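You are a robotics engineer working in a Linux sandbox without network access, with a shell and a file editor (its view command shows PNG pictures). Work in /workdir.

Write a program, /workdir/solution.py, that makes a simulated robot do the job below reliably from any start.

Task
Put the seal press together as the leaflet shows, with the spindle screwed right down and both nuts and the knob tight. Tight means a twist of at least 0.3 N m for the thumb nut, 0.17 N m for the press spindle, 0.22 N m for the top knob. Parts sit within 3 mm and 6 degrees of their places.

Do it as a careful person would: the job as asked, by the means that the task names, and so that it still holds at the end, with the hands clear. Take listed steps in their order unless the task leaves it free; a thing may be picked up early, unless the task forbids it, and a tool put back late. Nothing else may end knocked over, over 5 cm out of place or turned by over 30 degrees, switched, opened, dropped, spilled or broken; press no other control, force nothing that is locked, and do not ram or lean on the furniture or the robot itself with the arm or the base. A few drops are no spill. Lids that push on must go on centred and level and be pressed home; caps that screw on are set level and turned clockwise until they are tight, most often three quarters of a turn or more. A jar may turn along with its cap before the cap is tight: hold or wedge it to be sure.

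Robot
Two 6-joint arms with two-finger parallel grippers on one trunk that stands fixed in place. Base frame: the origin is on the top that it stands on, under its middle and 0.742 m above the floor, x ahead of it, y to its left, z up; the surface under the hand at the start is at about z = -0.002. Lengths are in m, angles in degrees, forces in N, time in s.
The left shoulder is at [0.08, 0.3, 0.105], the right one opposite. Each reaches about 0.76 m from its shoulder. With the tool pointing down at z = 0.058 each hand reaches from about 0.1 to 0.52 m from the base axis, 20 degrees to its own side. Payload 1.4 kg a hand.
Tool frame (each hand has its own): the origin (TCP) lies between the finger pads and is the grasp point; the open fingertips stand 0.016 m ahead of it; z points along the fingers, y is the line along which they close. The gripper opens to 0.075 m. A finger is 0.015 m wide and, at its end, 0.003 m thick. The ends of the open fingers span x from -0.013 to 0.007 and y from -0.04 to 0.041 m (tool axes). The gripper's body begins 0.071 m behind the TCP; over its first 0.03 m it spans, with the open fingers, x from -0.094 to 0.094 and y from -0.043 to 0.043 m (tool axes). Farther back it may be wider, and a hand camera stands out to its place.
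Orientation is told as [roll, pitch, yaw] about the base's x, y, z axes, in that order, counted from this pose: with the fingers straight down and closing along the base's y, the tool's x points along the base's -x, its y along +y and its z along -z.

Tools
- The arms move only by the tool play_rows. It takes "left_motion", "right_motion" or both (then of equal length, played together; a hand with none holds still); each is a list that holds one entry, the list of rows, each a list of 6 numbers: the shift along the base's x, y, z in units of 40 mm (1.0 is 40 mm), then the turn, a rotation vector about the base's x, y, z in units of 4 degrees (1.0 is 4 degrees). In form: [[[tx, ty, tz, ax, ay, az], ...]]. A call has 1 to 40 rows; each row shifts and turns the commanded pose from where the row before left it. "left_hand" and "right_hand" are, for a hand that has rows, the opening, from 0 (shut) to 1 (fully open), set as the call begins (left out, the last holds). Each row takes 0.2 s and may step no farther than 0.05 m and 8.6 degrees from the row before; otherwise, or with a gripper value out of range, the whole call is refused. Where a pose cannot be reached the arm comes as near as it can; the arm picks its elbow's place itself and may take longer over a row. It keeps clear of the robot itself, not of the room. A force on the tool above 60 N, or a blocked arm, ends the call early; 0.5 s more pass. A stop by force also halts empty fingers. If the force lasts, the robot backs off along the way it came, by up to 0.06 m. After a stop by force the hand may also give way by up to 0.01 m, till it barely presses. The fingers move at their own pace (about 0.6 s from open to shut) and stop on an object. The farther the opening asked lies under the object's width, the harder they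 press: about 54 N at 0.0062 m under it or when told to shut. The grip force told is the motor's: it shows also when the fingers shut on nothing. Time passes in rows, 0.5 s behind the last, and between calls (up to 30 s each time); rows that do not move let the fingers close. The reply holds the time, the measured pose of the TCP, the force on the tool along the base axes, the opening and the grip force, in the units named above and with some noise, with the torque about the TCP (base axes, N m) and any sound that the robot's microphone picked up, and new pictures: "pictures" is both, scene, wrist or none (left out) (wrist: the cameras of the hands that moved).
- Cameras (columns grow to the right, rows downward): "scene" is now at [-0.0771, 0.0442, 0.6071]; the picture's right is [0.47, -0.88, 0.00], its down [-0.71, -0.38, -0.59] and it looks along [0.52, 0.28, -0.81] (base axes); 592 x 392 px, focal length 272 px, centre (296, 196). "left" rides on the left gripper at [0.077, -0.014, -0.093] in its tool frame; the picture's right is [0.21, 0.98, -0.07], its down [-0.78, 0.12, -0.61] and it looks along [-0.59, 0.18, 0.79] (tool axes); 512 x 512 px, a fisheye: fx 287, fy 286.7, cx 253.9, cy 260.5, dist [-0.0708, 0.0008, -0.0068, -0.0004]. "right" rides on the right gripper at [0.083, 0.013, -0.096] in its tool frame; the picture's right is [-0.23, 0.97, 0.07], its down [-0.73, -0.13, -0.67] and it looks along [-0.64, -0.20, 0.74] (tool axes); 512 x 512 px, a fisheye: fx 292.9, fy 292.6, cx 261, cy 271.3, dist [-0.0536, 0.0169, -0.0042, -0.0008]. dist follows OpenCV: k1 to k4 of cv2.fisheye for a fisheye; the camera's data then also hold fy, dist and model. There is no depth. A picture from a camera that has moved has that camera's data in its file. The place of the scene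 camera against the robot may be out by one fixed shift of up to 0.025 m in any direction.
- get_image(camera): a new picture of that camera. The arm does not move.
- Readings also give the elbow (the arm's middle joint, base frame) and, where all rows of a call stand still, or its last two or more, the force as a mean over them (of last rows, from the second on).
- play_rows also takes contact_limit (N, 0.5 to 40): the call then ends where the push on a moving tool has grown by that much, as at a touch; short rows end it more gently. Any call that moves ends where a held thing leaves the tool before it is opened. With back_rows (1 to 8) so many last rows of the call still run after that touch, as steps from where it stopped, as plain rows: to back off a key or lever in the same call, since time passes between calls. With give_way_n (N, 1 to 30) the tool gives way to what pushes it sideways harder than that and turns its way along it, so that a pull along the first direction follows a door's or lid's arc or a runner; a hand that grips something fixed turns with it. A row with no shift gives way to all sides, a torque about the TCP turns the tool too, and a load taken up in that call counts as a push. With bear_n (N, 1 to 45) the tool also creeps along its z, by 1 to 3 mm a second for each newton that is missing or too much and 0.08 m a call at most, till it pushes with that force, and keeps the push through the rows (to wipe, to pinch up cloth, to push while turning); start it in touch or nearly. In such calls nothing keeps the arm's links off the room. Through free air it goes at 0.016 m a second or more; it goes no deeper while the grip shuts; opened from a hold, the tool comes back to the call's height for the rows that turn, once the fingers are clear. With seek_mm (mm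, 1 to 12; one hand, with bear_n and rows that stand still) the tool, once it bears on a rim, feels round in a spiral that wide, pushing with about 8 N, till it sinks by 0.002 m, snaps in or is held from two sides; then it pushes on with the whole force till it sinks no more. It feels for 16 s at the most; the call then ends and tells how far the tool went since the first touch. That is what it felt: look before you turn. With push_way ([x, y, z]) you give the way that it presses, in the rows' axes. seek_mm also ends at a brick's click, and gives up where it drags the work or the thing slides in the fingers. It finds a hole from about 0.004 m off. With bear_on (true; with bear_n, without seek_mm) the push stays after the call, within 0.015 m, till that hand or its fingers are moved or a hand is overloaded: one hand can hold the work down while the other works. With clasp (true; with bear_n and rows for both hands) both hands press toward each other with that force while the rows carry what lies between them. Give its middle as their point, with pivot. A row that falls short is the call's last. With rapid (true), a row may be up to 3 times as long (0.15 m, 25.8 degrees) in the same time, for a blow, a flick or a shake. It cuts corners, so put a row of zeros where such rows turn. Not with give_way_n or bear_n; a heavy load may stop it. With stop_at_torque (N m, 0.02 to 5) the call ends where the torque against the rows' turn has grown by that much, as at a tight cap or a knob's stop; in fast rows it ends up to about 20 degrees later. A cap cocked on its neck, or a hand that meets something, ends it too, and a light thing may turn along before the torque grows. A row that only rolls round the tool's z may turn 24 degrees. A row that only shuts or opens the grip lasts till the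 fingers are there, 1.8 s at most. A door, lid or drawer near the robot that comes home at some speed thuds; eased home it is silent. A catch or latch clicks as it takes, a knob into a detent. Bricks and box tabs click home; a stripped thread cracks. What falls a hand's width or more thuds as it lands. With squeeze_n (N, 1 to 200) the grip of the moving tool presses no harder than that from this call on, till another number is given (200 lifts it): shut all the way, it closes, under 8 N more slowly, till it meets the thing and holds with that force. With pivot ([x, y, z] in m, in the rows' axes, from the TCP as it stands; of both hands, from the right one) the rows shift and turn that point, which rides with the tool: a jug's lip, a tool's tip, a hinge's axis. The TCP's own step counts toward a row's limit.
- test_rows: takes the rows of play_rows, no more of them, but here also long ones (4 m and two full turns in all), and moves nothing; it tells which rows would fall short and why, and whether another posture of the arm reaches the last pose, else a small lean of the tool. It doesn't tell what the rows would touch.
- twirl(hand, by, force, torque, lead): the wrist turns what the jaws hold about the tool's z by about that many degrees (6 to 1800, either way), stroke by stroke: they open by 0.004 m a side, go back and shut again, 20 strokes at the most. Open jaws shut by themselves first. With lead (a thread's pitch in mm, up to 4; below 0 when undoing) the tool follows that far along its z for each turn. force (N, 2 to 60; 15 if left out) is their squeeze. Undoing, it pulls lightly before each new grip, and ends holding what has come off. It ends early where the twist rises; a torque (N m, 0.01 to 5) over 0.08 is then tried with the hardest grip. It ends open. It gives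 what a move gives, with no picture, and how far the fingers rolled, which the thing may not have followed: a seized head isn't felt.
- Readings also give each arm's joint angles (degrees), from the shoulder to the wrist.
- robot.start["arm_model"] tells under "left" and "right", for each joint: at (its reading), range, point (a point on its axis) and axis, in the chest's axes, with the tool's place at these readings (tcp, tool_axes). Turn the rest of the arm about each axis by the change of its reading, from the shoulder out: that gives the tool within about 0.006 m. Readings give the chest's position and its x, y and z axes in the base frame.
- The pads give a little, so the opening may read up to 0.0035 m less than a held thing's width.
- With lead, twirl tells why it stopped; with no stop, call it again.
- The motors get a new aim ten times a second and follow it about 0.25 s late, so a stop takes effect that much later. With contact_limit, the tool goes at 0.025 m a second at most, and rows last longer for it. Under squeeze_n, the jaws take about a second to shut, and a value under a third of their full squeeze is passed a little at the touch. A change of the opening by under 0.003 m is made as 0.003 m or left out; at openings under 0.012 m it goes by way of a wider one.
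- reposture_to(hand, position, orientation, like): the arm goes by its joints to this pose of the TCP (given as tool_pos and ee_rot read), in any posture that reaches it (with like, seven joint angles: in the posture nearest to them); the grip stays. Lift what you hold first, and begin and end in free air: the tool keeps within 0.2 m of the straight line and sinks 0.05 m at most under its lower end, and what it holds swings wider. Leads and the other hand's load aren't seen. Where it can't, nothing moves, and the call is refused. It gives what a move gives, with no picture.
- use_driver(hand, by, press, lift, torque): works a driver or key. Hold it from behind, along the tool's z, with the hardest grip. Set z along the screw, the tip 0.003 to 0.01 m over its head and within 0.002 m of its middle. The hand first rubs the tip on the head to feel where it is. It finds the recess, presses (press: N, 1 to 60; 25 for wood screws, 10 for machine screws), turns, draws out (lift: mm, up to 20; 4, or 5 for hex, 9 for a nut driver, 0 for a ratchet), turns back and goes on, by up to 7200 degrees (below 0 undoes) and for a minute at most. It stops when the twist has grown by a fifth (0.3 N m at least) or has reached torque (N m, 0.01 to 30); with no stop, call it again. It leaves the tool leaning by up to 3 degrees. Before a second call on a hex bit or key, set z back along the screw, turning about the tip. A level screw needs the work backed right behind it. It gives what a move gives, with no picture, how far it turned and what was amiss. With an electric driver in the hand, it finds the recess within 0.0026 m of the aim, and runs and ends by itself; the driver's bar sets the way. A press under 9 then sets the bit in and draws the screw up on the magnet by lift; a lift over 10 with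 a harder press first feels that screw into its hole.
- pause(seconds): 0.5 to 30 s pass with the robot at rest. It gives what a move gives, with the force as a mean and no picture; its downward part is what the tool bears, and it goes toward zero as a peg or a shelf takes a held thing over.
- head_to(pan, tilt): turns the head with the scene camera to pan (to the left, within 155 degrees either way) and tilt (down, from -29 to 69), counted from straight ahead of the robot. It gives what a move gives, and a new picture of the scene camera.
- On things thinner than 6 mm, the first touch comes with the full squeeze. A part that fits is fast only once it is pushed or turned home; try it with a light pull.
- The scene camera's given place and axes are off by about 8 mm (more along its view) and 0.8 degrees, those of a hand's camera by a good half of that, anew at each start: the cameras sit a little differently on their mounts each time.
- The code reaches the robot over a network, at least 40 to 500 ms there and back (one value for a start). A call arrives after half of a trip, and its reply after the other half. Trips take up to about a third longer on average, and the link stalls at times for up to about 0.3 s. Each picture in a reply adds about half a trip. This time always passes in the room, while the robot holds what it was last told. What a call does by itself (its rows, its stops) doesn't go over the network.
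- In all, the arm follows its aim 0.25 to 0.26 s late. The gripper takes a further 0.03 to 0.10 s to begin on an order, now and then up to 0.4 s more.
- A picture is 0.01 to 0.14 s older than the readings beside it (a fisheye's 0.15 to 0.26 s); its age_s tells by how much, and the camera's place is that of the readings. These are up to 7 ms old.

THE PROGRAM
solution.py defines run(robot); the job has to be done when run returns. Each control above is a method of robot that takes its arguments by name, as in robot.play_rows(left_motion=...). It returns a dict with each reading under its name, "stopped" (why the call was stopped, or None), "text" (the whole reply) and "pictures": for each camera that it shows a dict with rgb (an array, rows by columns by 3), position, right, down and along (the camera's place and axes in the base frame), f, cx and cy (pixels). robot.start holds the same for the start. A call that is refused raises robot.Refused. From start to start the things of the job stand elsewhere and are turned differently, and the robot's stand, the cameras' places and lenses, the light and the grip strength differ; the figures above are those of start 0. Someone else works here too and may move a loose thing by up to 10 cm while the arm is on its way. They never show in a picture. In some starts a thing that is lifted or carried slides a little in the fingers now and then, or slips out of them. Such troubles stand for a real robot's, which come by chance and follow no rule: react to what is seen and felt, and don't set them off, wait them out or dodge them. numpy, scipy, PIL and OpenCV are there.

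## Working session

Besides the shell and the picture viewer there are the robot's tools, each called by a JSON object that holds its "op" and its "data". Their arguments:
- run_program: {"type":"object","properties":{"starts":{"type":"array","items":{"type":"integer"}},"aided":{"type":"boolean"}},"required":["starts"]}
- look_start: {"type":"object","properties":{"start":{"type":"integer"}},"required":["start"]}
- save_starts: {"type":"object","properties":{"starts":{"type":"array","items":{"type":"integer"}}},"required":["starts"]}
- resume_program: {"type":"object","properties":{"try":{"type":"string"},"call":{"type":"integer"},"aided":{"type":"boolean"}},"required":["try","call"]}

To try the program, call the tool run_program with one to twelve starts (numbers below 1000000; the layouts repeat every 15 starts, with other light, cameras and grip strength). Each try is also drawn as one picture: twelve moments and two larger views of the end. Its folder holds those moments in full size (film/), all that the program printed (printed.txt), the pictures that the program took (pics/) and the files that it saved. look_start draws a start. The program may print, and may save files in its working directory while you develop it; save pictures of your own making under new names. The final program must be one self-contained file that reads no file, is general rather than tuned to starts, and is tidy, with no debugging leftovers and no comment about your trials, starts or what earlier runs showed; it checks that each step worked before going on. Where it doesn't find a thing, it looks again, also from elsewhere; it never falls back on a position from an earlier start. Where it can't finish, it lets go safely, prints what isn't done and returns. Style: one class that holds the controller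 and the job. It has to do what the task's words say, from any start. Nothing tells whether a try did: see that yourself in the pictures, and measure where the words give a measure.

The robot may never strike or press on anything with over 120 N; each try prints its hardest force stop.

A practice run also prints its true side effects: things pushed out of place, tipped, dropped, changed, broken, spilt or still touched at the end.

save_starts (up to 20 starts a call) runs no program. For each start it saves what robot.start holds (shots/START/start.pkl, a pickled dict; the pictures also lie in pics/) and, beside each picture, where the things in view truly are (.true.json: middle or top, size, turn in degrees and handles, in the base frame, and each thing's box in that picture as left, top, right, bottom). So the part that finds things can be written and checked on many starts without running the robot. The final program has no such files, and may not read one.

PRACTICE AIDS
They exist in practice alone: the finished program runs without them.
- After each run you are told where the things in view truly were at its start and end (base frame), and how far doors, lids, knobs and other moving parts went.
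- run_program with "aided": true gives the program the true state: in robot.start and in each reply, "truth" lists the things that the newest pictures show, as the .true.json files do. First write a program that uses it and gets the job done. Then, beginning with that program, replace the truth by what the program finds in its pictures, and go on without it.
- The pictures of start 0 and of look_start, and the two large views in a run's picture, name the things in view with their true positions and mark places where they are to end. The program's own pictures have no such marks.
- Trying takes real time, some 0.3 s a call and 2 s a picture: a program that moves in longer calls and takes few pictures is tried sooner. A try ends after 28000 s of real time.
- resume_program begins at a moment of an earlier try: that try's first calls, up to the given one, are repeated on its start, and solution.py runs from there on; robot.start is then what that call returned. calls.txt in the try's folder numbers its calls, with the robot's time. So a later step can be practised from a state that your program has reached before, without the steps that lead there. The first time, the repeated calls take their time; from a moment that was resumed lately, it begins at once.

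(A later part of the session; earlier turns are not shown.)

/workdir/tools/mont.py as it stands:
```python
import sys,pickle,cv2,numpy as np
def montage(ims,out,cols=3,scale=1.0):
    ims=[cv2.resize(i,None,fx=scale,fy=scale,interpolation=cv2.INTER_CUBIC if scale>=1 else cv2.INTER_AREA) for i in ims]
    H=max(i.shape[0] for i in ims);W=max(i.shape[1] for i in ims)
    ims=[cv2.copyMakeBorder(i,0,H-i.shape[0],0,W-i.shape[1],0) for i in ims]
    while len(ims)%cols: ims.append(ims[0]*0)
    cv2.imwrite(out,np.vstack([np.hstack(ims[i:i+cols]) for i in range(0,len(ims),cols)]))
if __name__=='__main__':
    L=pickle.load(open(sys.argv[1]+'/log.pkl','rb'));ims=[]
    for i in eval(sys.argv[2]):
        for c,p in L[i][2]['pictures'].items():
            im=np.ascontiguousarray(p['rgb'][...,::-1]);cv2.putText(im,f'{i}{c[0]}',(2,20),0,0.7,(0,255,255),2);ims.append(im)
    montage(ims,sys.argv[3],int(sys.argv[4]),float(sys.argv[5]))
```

View /workdir/tmp/a.png

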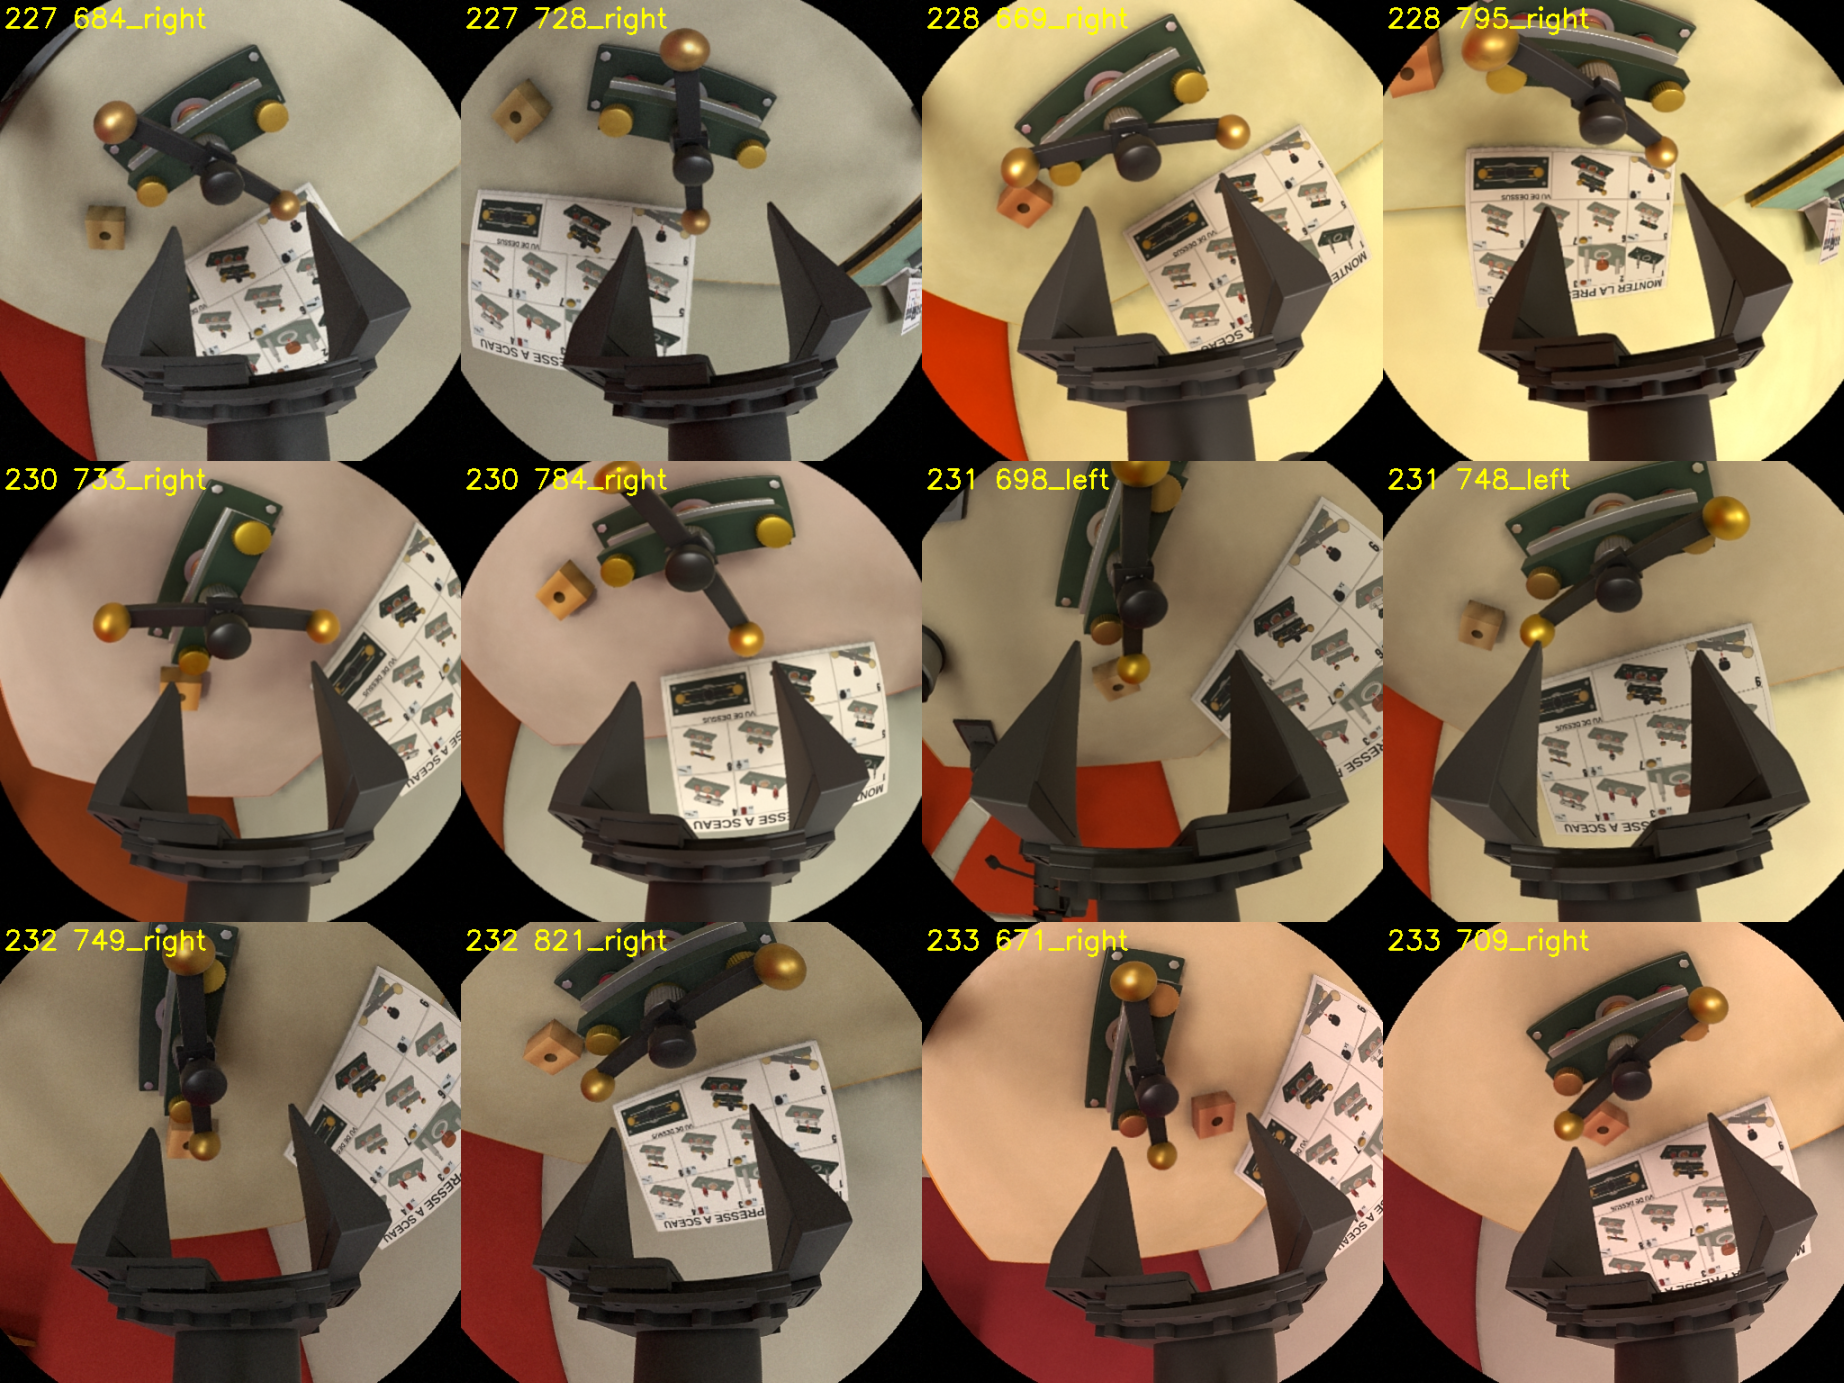

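View /workdir/tmp/b.png

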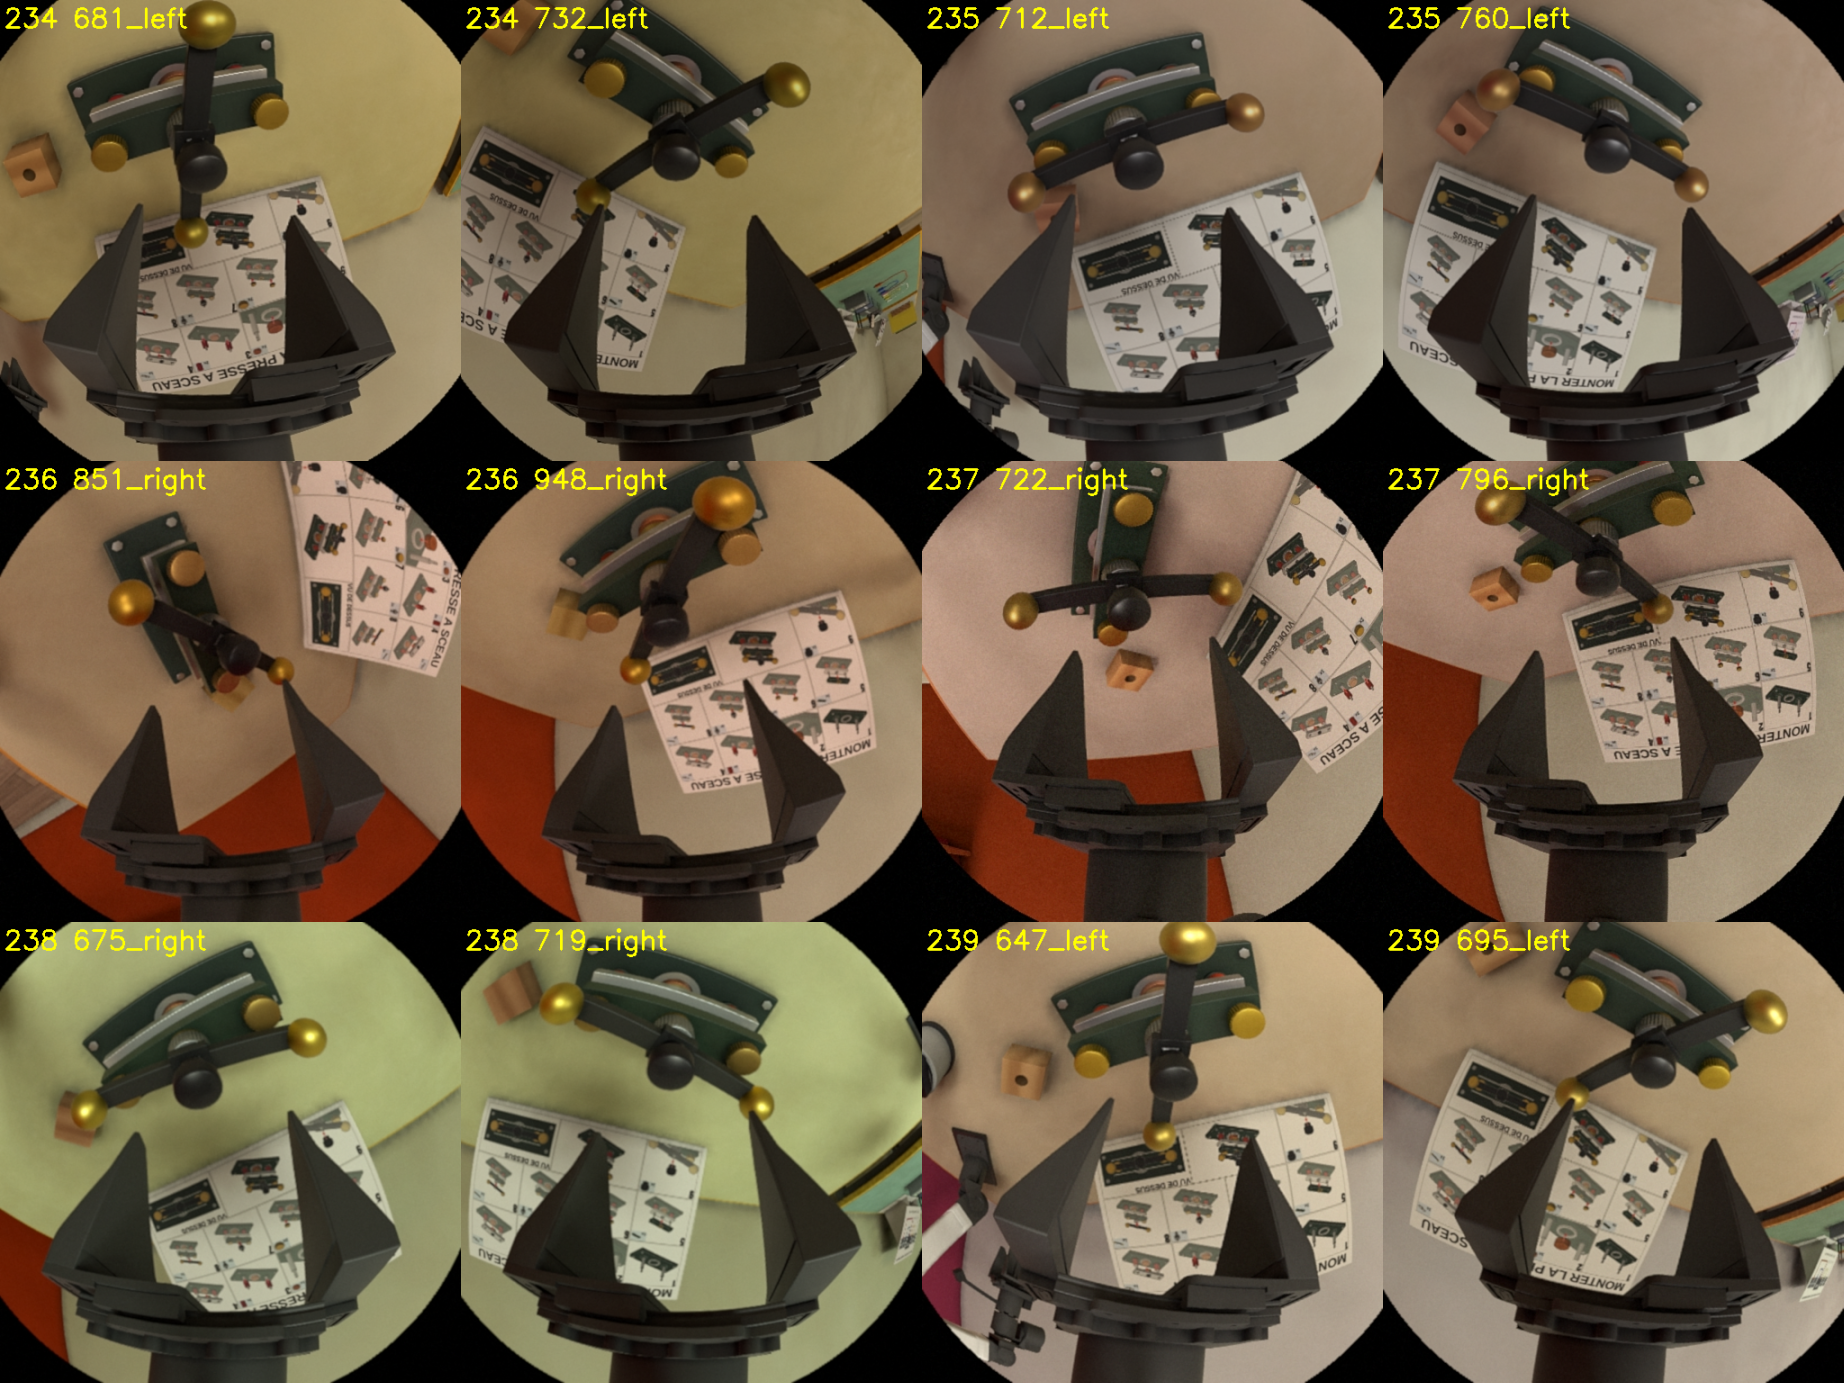

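```bash
cd /workdir/tools && cat > /workdir/tmp/mid.py <<'E'
import glob,os,cv2,sys
sys.path.insert(0,'/workdir/tools')
from mont import montage
def files(s):
    return sorted(glob.glob(f'/workdir/runs/068_start{s}/pics/*.png'),key=lambda f:int(os.path.basename(f).split('_')[0]))
ims=[]
for s in (227,231,234,235,239):
    fs=[f for f in files(s) if 'scene' not in f]
    for f in fs[22:38:2]:
        im=cv2.imread(f); cv2.putText(im,f'{s} '+os.path.basename(f)[:-4],(4,500),0,1.2,(0,255,255),3); ims.append(im)
montage(ims,'/workdir/tmp/a.png',8,0.48)
E
python /workdir/tmp/mid.py; for s in 230 239; do echo $s; ls /workdir/runs/068_start$s/pics/*.png | xargs -n1 basename | sort -n | sed 's/.png//; s/_right/r/; s/_left/l/; s/_scene/S/' | tr '\n' ' '; echo; done
```

```text
230
000l 000r 000S 003S 006r 009r 011r 014r 016r 019r 023r 025r 033r 035r 038r 040r 056r 059r 061r 064r 066r 071r 073r 080r 084r 086r 088r 099r 101r 129r 132r 135r 137r 144r 147r 149r 151r 161r 185r 187r 191r 193r 199r 202r 204r 206r 216r 218r 236r 238r 242r 244r 249r 252r 254r 256r 269r 278r 280r 284r 286r 297r 300r 303r 305r 311r 314r 316r 318r 332r 334r 336r 390r 392r 395r 397r 403r 406r 408r 410r 422r 424r 427r 518r 520r 523r 525r 531r 534r 536r 538r 557r 559r 561r 647r 649r 651r 653r 655r 657r 660r 662r 668r 670r 672r 674r 682r 684r 700r 702r 705r 707r 713r 715r 717r 729r 731r 733r 784r 
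239
000l 000r 000S 003S 006l 009l 011l 014l 016l 019l 023l 025l 033l 035l 038l 040l 067l 069l 072l 075l 077l 081l 083l 090l 093l 095l 097l 106l 132l 135l 139l 141l 148l 150l 152l 155l 163l 166l 191l 193l 197l 199l 205l 208l 210l 212l 219l 222l 241l 243l 247l 249l 255l 257l 260l 262l 276l 282l 293l 295l 298l 300l 307l 309l 311l 322l 324l 374l 376l 379l 381l 388l 391l 393l 399l 401l 403l 405l 418l 420l 474l 476l 478l 480l 483l 485l 491l 494l 496l 512l 514l 516l 564l 566l 568l 570l 572l 574l 577l 579l 585l 588l 590l 592l 600l 614l 616l 619l 621l 627l 630l 632l 643l 645l 647l 695l 
```

View /workdir/tmp/a.png

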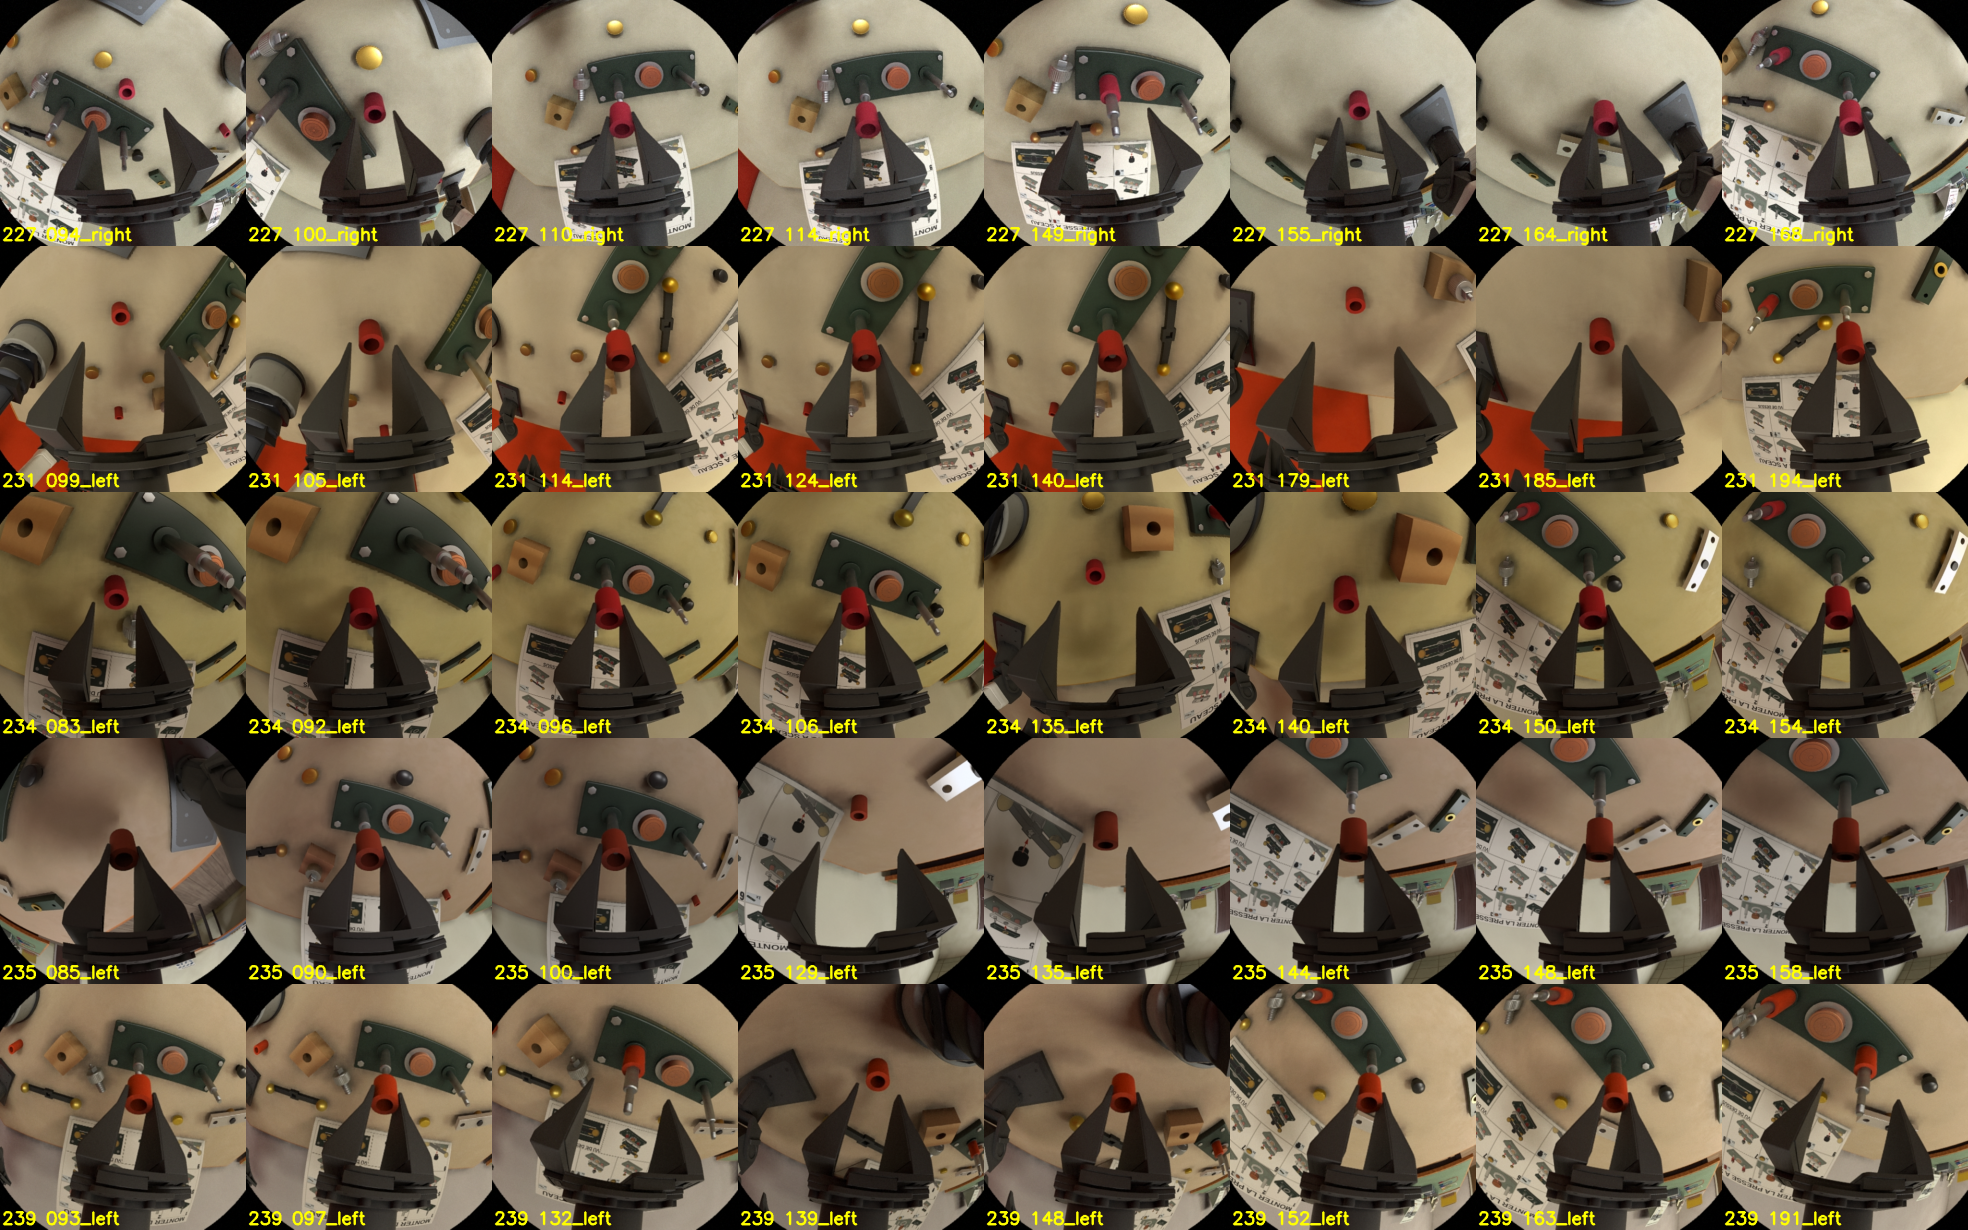

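```bash
cd /workdir/tools && cat > /workdir/tmp/mid2.py <<'E'
import glob,os,cv2,sys
sys.path.insert(0,'/workdir/tools')
from mont import montage
def files(s):
    return sorted(glob.glob(f'/workdir/runs/068_start{s}/pics/*.png'),key=lambda f:int(os.path.basename(f).split('_')[0]))
def lab(s,f):
    im=cv2.imread(f); cv2.putText(im,f'{s} '+os.path.basename(f)[:-4],(4,500),0,1.2,(0,255,255),3); return im
ims=[]
for s,(a,b) in ((231,(48,60)),(234,(44,56)),(235,(44,56))):
    fs=[f for f in files(s) if 'scene' not in f]
    ims+=[lab(s,f) for f in fs[a:b:2]]
n=lambda f:int(os.path.basename(f).split('_')[0])
ims+=[lab(230,f) for f in files(230) if n(f) in (280,286,297,300,305,311)]
ims+=[lab(239,f) for f in files(239) if n(f) in (376,379,381,388,393,399)]
montage(ims,'/workdir/tmp/a.png',6,0.6)
E
python /workdir/tmp/mid2.py; grep -n "is not in the fingers" -B22 -A6 /workdir/solution.py | cut -c1-130 | head -90; sed -n 235,262p /workdir/runs/068_start230/calls.txt | tr '\n' ';'
```

```text
1329-            raise RuntimeError(f"the fingers met something at the {thing.kind}")
1330-
1331-    def seize(self, arm, thing, grasp):
1332-        """Shuts the fingers on a part, which squares it and centres it between them."""
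1333-        self.reach_for(arm, thing, grasp)
1334-        self.grip(arm, 0, PARTS[thing.kind].squeeze)
1335-        hold, planned, pivot = inverse(self.tool(arm)) @ self.place(thing), inverse(grasp), carry(grasp, 0.008 * Z)
1336-        rotation = (turn(Y, -gap(grasp, inverse(hold))[4]) @ planned)[:3, :3]
1337-        arm.held, hold = thing, pose(rotation, carry(hold, pivot) * [1, 0, 1] - rotation @ pivot)
1338-        self.expect(thing, self.tool(arm) @ hold, np.zeros(6))
1339-        self.check_grip(arm)
1340-
1341-    def take(self, arm, thing, grasp):
1342-        self.seize(arm, thing, grasp)
1343-        self.move_by(arm, self.lifts(thing.kind, self.place(thing), grasp))
1344-        self.sight_load(arm, self.look(arm))
1345-
1346-    def holds(self, arm, thing):
1347-        return abs(arm.width + 0.0012 - self.span(thing, inverse(self.place(thing)) @ self.tool(arm))) < 0.004
1348-
1349-    def check_grip(self, arm):
1350-        if not self.holds(arm, arm.held):
1351:            raise RuntimeError(f"the {arm.held.kind} is not in the fingers")
1352-
1353-    def likeness(self, thing, place, spread, picture):
1354-        """Expects a thing at that place, and tells how much of its outline shows at its best turn about its axis."""
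1355-        fits = []
1356-        for spin in (0, 30, 60):
1357-            self.expect(thing, place @ turn(Z, spin * DEG), spread)
235 382.2 s play_rows;236 383.1 s play_rows;237 384.1 s play_rows;238 385.2 s play_rows;239 386.4 s play_rows;240 387.9 s play_rows;241 391.8 s play_rows;242 392.7 s play_rows;243 395.3 s play_rows;244 396.3 s play_rows;245 401.3 s play_rows;246 403.0 s play_rows;247 404.0 s play_rows;248 405.9 s play_rows;249 406.8 s play_rows;250 408.3 s play_rows;251 409.4 s play_rows;252 410.5 s play_rows;253 411.8 s play_rows;254 413.0 s play_rows;255 414.2 s play_rows;256 415.4 s play_rows;257 416.5 s play_rows;258 417.6 s play_rows;259 419.4 s play_rows;260 420.3 s play_rows;261 426.2 s play_rows;262 427.1 s play_rows;
```

View /workdir/tmp/a.png

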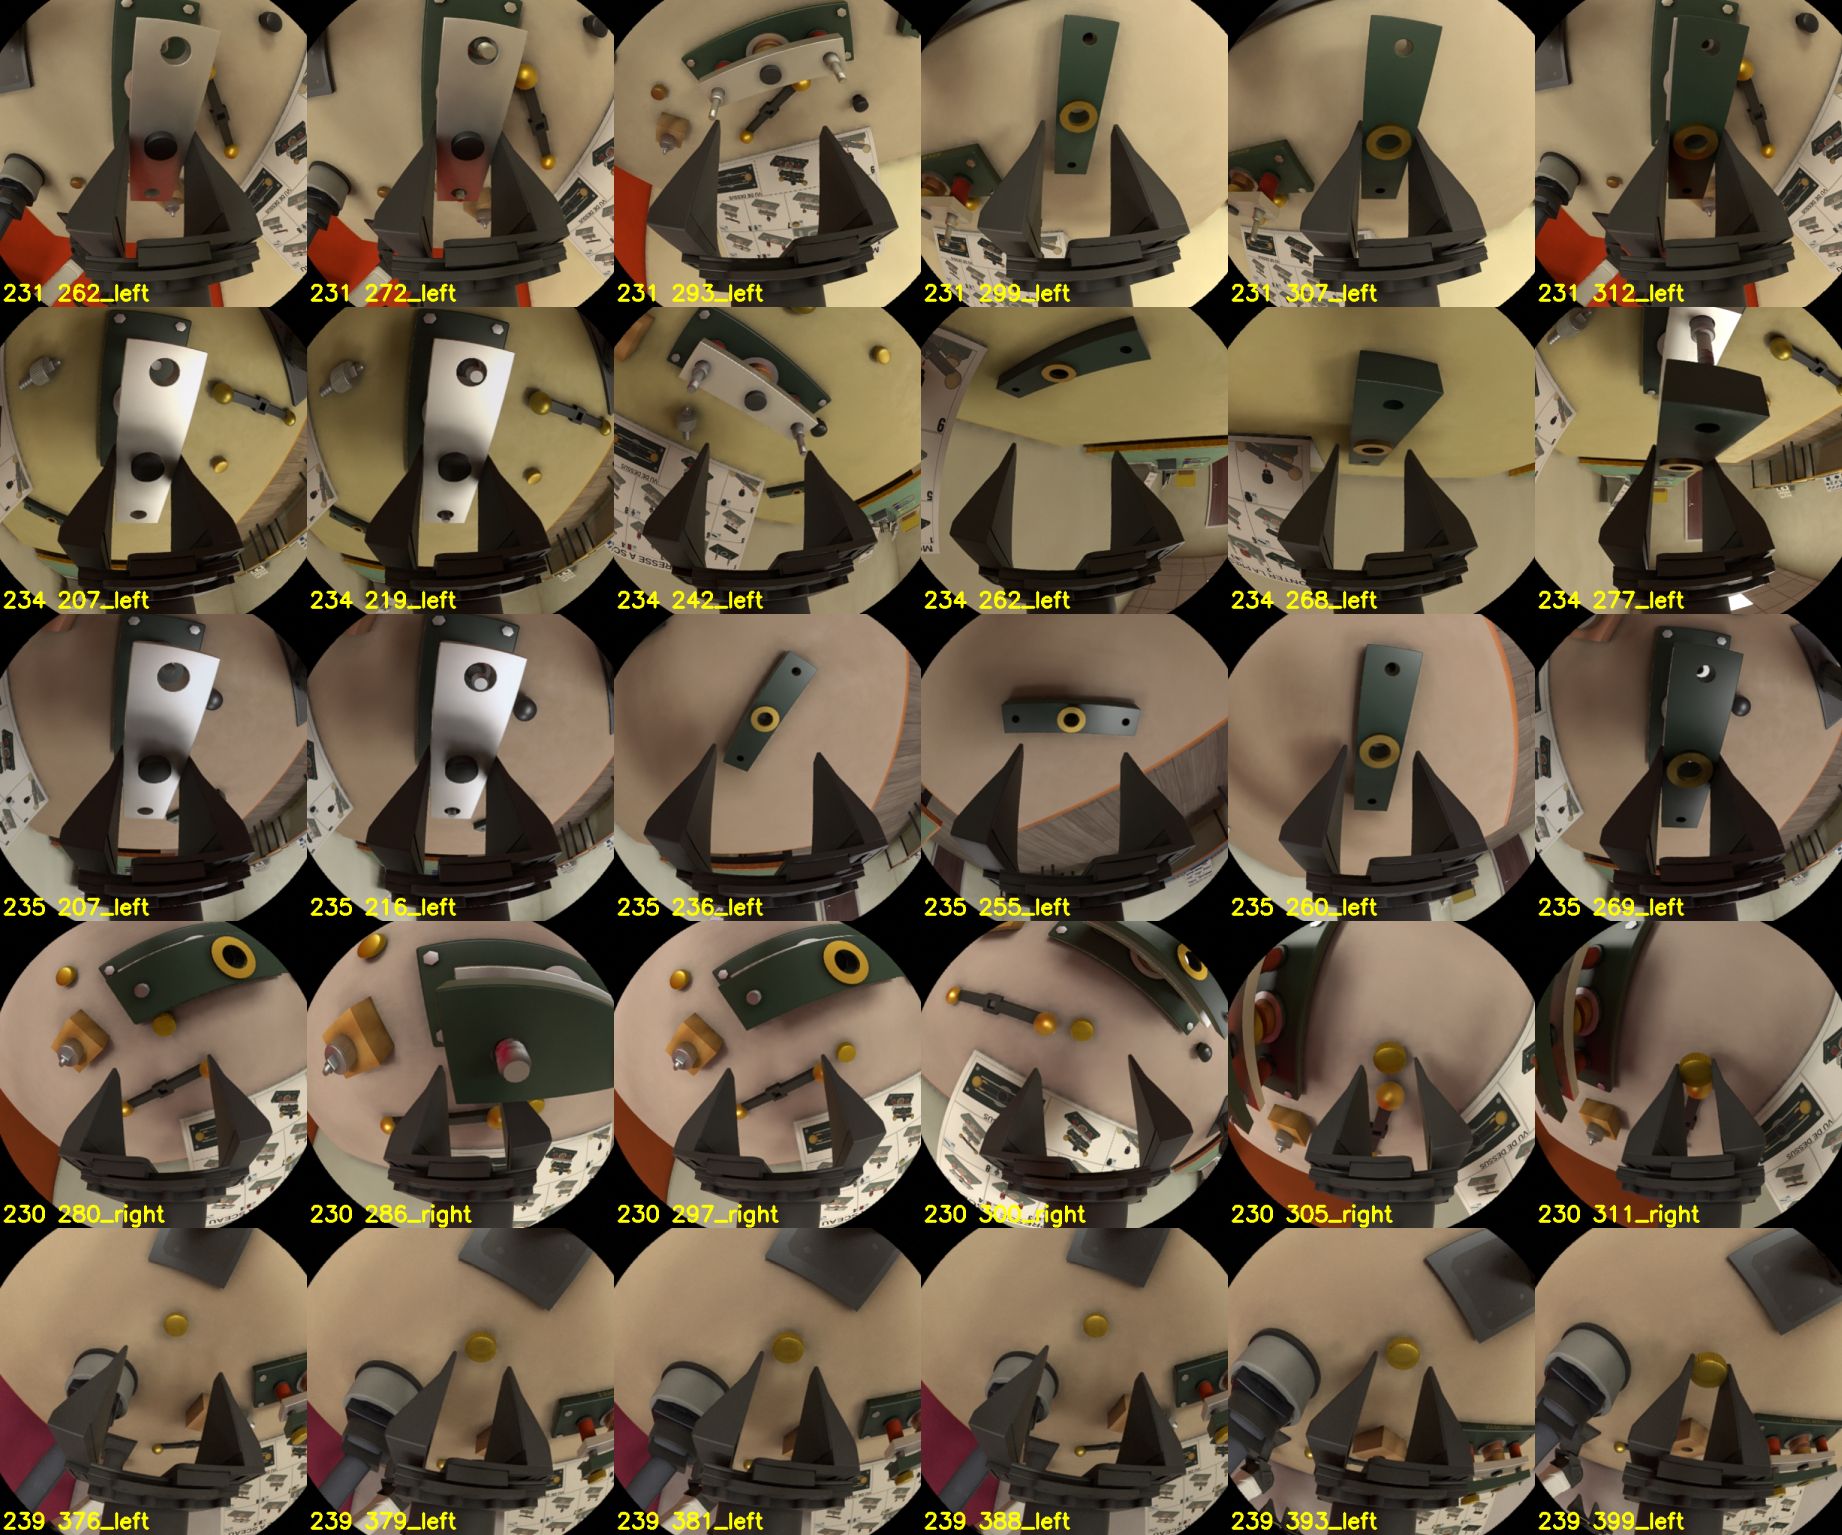

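```bash
cd /workdir/tools && cat > /workdir/tmp/mid3.py <<'E'
import glob,os,cv2,sys
sys.path.insert(0,'/workdir/tools')
from mont import montage
n=lambda f:int(os.path.basename(f).split('_')[0])
def files(s):
    return [f for f in sorted(glob.glob(f'/workdir/runs/068_start{s}/pics/*.png'),key=n) if 'scene' not in f]
def lab(s,f):
    im=cv2.imread(f); cv2.putText(im,f'{s} '+os.path.basename(f)[:-4],(4,500),0,1.2,(0,255,255),3); return im
ims=[]
for s,a in ((231,212),(234,168),(235,162)):
    ims+=[lab(s,f) for f in [f for f in files(s) if n(f)>a][:2]]
ims+=[lab(227,f) for f in files(227)[4:22]]
montage(ims,'/workdir/tmp/a.png',6,0.6)
E
python /workdir/tmp/mid3.py; cd /workdir; cmp solution.py runs/068_start227/solution.py && echo same; grep -nE "^class |^def run|print\(|#" solution.py | cut -c1-150
```

```text
same
24:# ---------------------------------------------------------------- poses and cameras
129:# ---------------------------------------------------------------- shapes (in mm, for a kit of size 1)
211:PALE = ("steel", "thread", "square", "polish", "wood")  # paints that may look much like the table
215:# ---------------------------------------------------------------- fitting outlines
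349:# ---------------------------------------------------------------- colours
351:PAINTS = {  # logarithms of red to green, of green to blue and of brightness to the table's: their means and spreads
425:# ---------------------------------------------------------------- the arms
427:BONES = (((0, 0, 0), Z), ((0.02, 0, 0), Y), ((0, 0, 0.264), Y),  # for each joint: the way to it, and its axis
434:DEAD_BAND = np.array([0.17, 0.29, 0.16, 0.52, 0.47, 0.58]) * DEG  # how far a joint trails its aim
435:PLAY = np.array([0.11, 0.05, 0.02, 0.04, 0.04, 0.04]) * DEG  # the share of that which the readings don't show
437:BLOCKED = 19  # a force that the joints' friction can't explain
438:FORK = 0.013  # the opening for pushing a part
439:STEEPEST = 47 * DEG  # how far the hand may lean where it grips on the table
537:# ---------------------------------------------------------------- the parts (in mm, for a kit of size 1)
560:         "plate": (0, 90, 180), "bridge": (0, 90, 180), "fly arm": (0, 80, 180, 106)}  # how far it may lie tipped over
561:HEIGHTS = {"plate": 34, "bridge": 22.3, "fly arm": 10}  # of the long parts, at their middles
562:CLEAR = {**dict.fromkeys(KIT, 0.7),  # how much of its outline has to show for a thing to count as found
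564:CAPS = ("nut", "knob")  # they stay on only once their thread has caught
565:SPINDLE_THREAD = 16  # the spindle rests less than this above its seat before it is screwed in
566:WAISTS = {"die": 9, "spindle": 39.85}  # turned end for end about this height, they have much the same outline
570:SEARCH = [0.75 * MM * n ** 0.65 * np.array([np.cos(2.4 * n), np.sin(2.4 * n)]) for n in (0, *range(15))]  # a spiral
583:# ---------------------------------------------------------------- the controller and the job
585:class SealPress:
602:    # ------------------------------------------------------------ the estimate (an iterated Kalman filter)
743:    # ------------------------------------------------------------ looking
844:    # ------------------------------------------------------------ moving
940:        swings = (np.pi, 70 * DEG) if max(abs(start[0]), abs(goal[0])) > 70 * DEG else (np.pi,)  # round the neck
977:    # ------------------------------------------------------------ finding things
1018:        elif thing.fallen and thing.kind in HEIGHTS:  # it may lean on the press
1021:            if (thing.kind, face) == ("spindle", 0):  # it stands only in its block
1105:    # ------------------------------------------------------------ viewpoints
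1203:            self.expect(thing, self.end_for_end(thing), (2, 2, 1, 1, 1, 1))  # its outline doesn't tell top from foot
1222:    # ------------------------------------------------------------ choosing a grasp
1263:            margins = np.minimum(radii - 0.0025, 0.004)  # only the fingertips may come right down to the table
1293:        if thing.kind in CAPS:  # the hand has to be able to turn on from there
1295:        if thing.kind == "fly arm" and self.the("knob").rest is not None:  # its balls shouldn't bar the way to the knob
1314:    # ------------------------------------------------------------ taking a part
1385:    # ------------------------------------------------------------ getting a part to where it can be taken
1462:        if place[2, 2] > -0.5:  # tilted over its lower edge
1467:        else:  # raised by one end, swung through and laid down end over end
1634:        elif thing.kind == "knob" and len(thing.trail) > 1:  # the fly arm lies loose while the hand works near it
1639:    # ------------------------------------------------------------ fitting a part
1752:    # ------------------------------------------------------------ screwing
1798:        thing.upended = thing.fallen  # it looks much the same upside down
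1861:    # ------------------------------------------------------------ the job
1976:                print(f"Trouble: {trouble}.")
1991:            print("The seal press is put together.")
1993:            print(f"Stopped: {trouble}. Not done:", ", ".join(kind for kind, _ in self.open_steps()))
2001:def run(robot):
```

View /workdir/tmp/a.png

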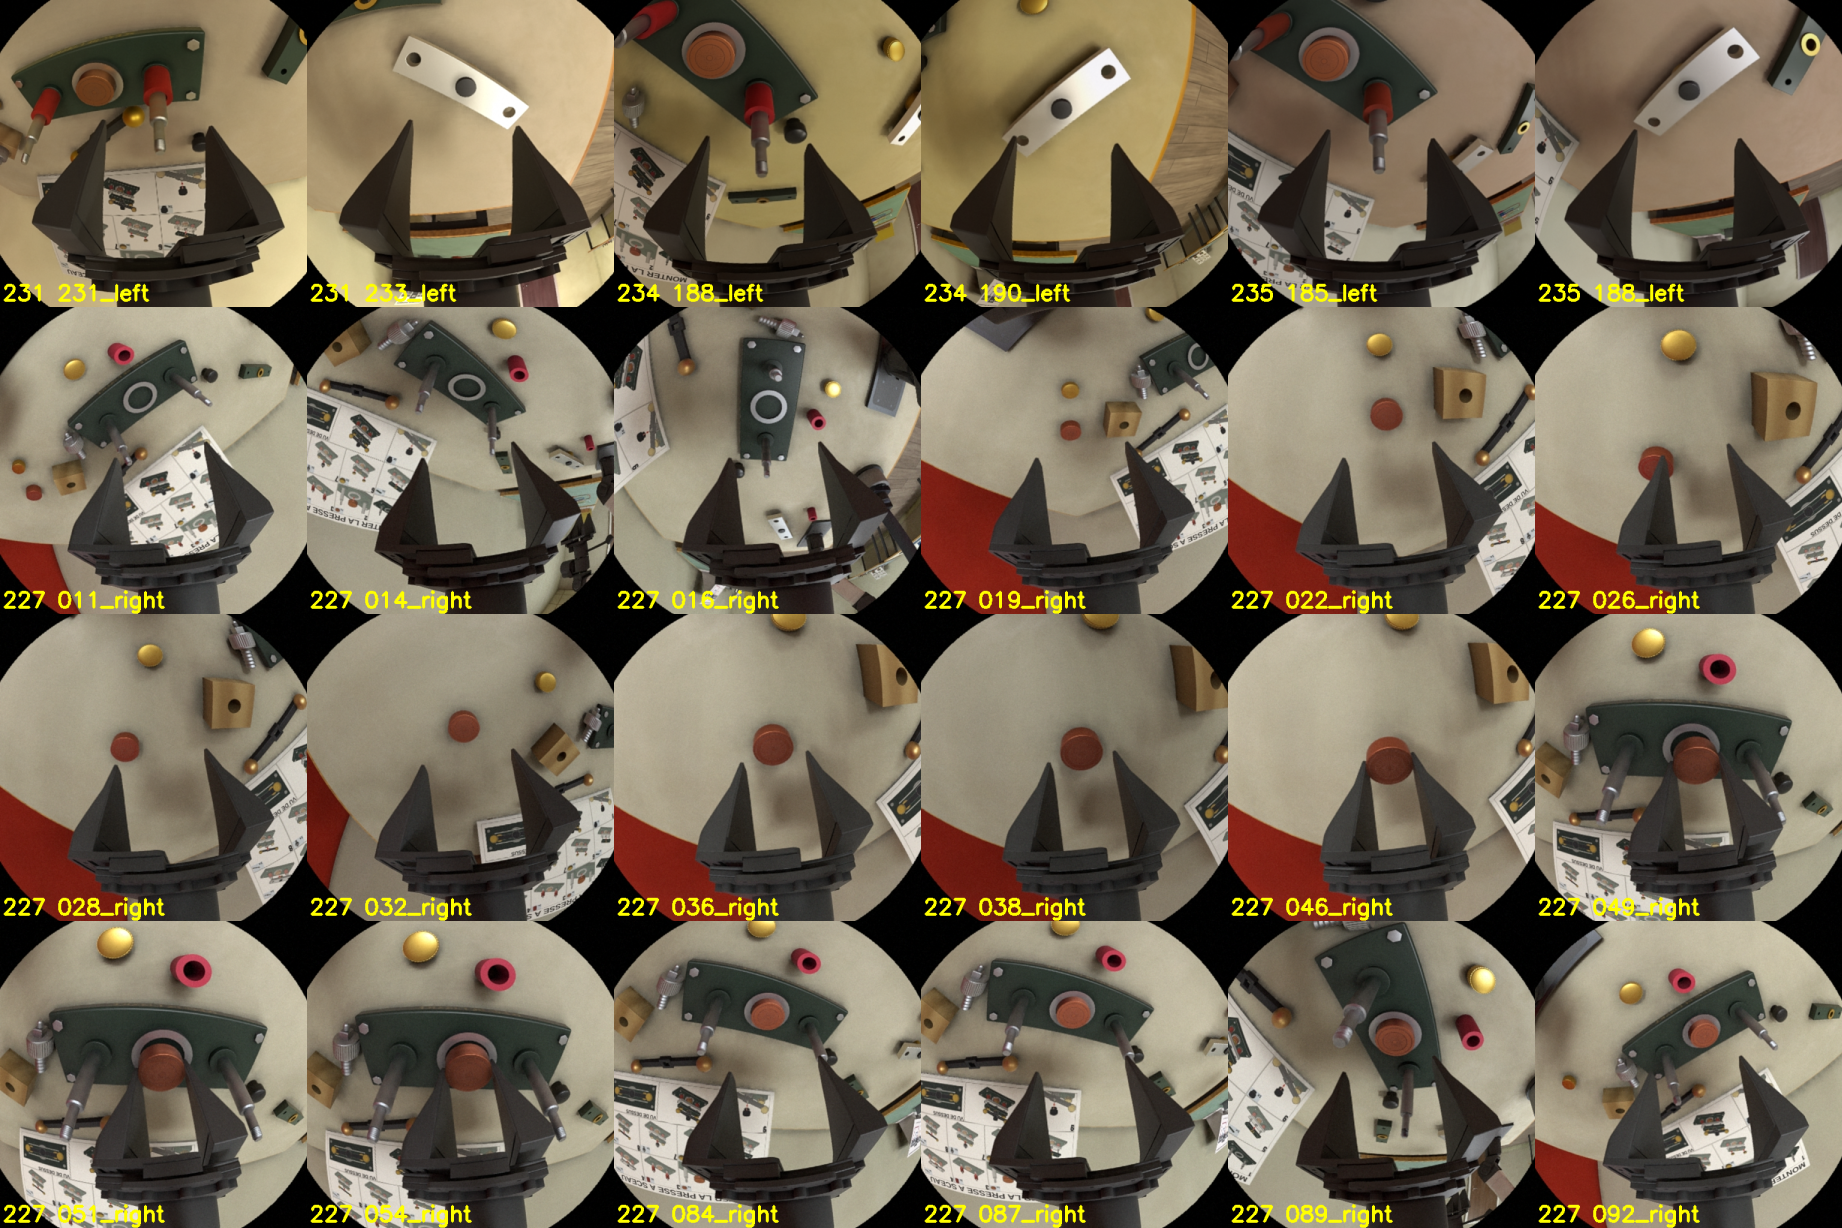

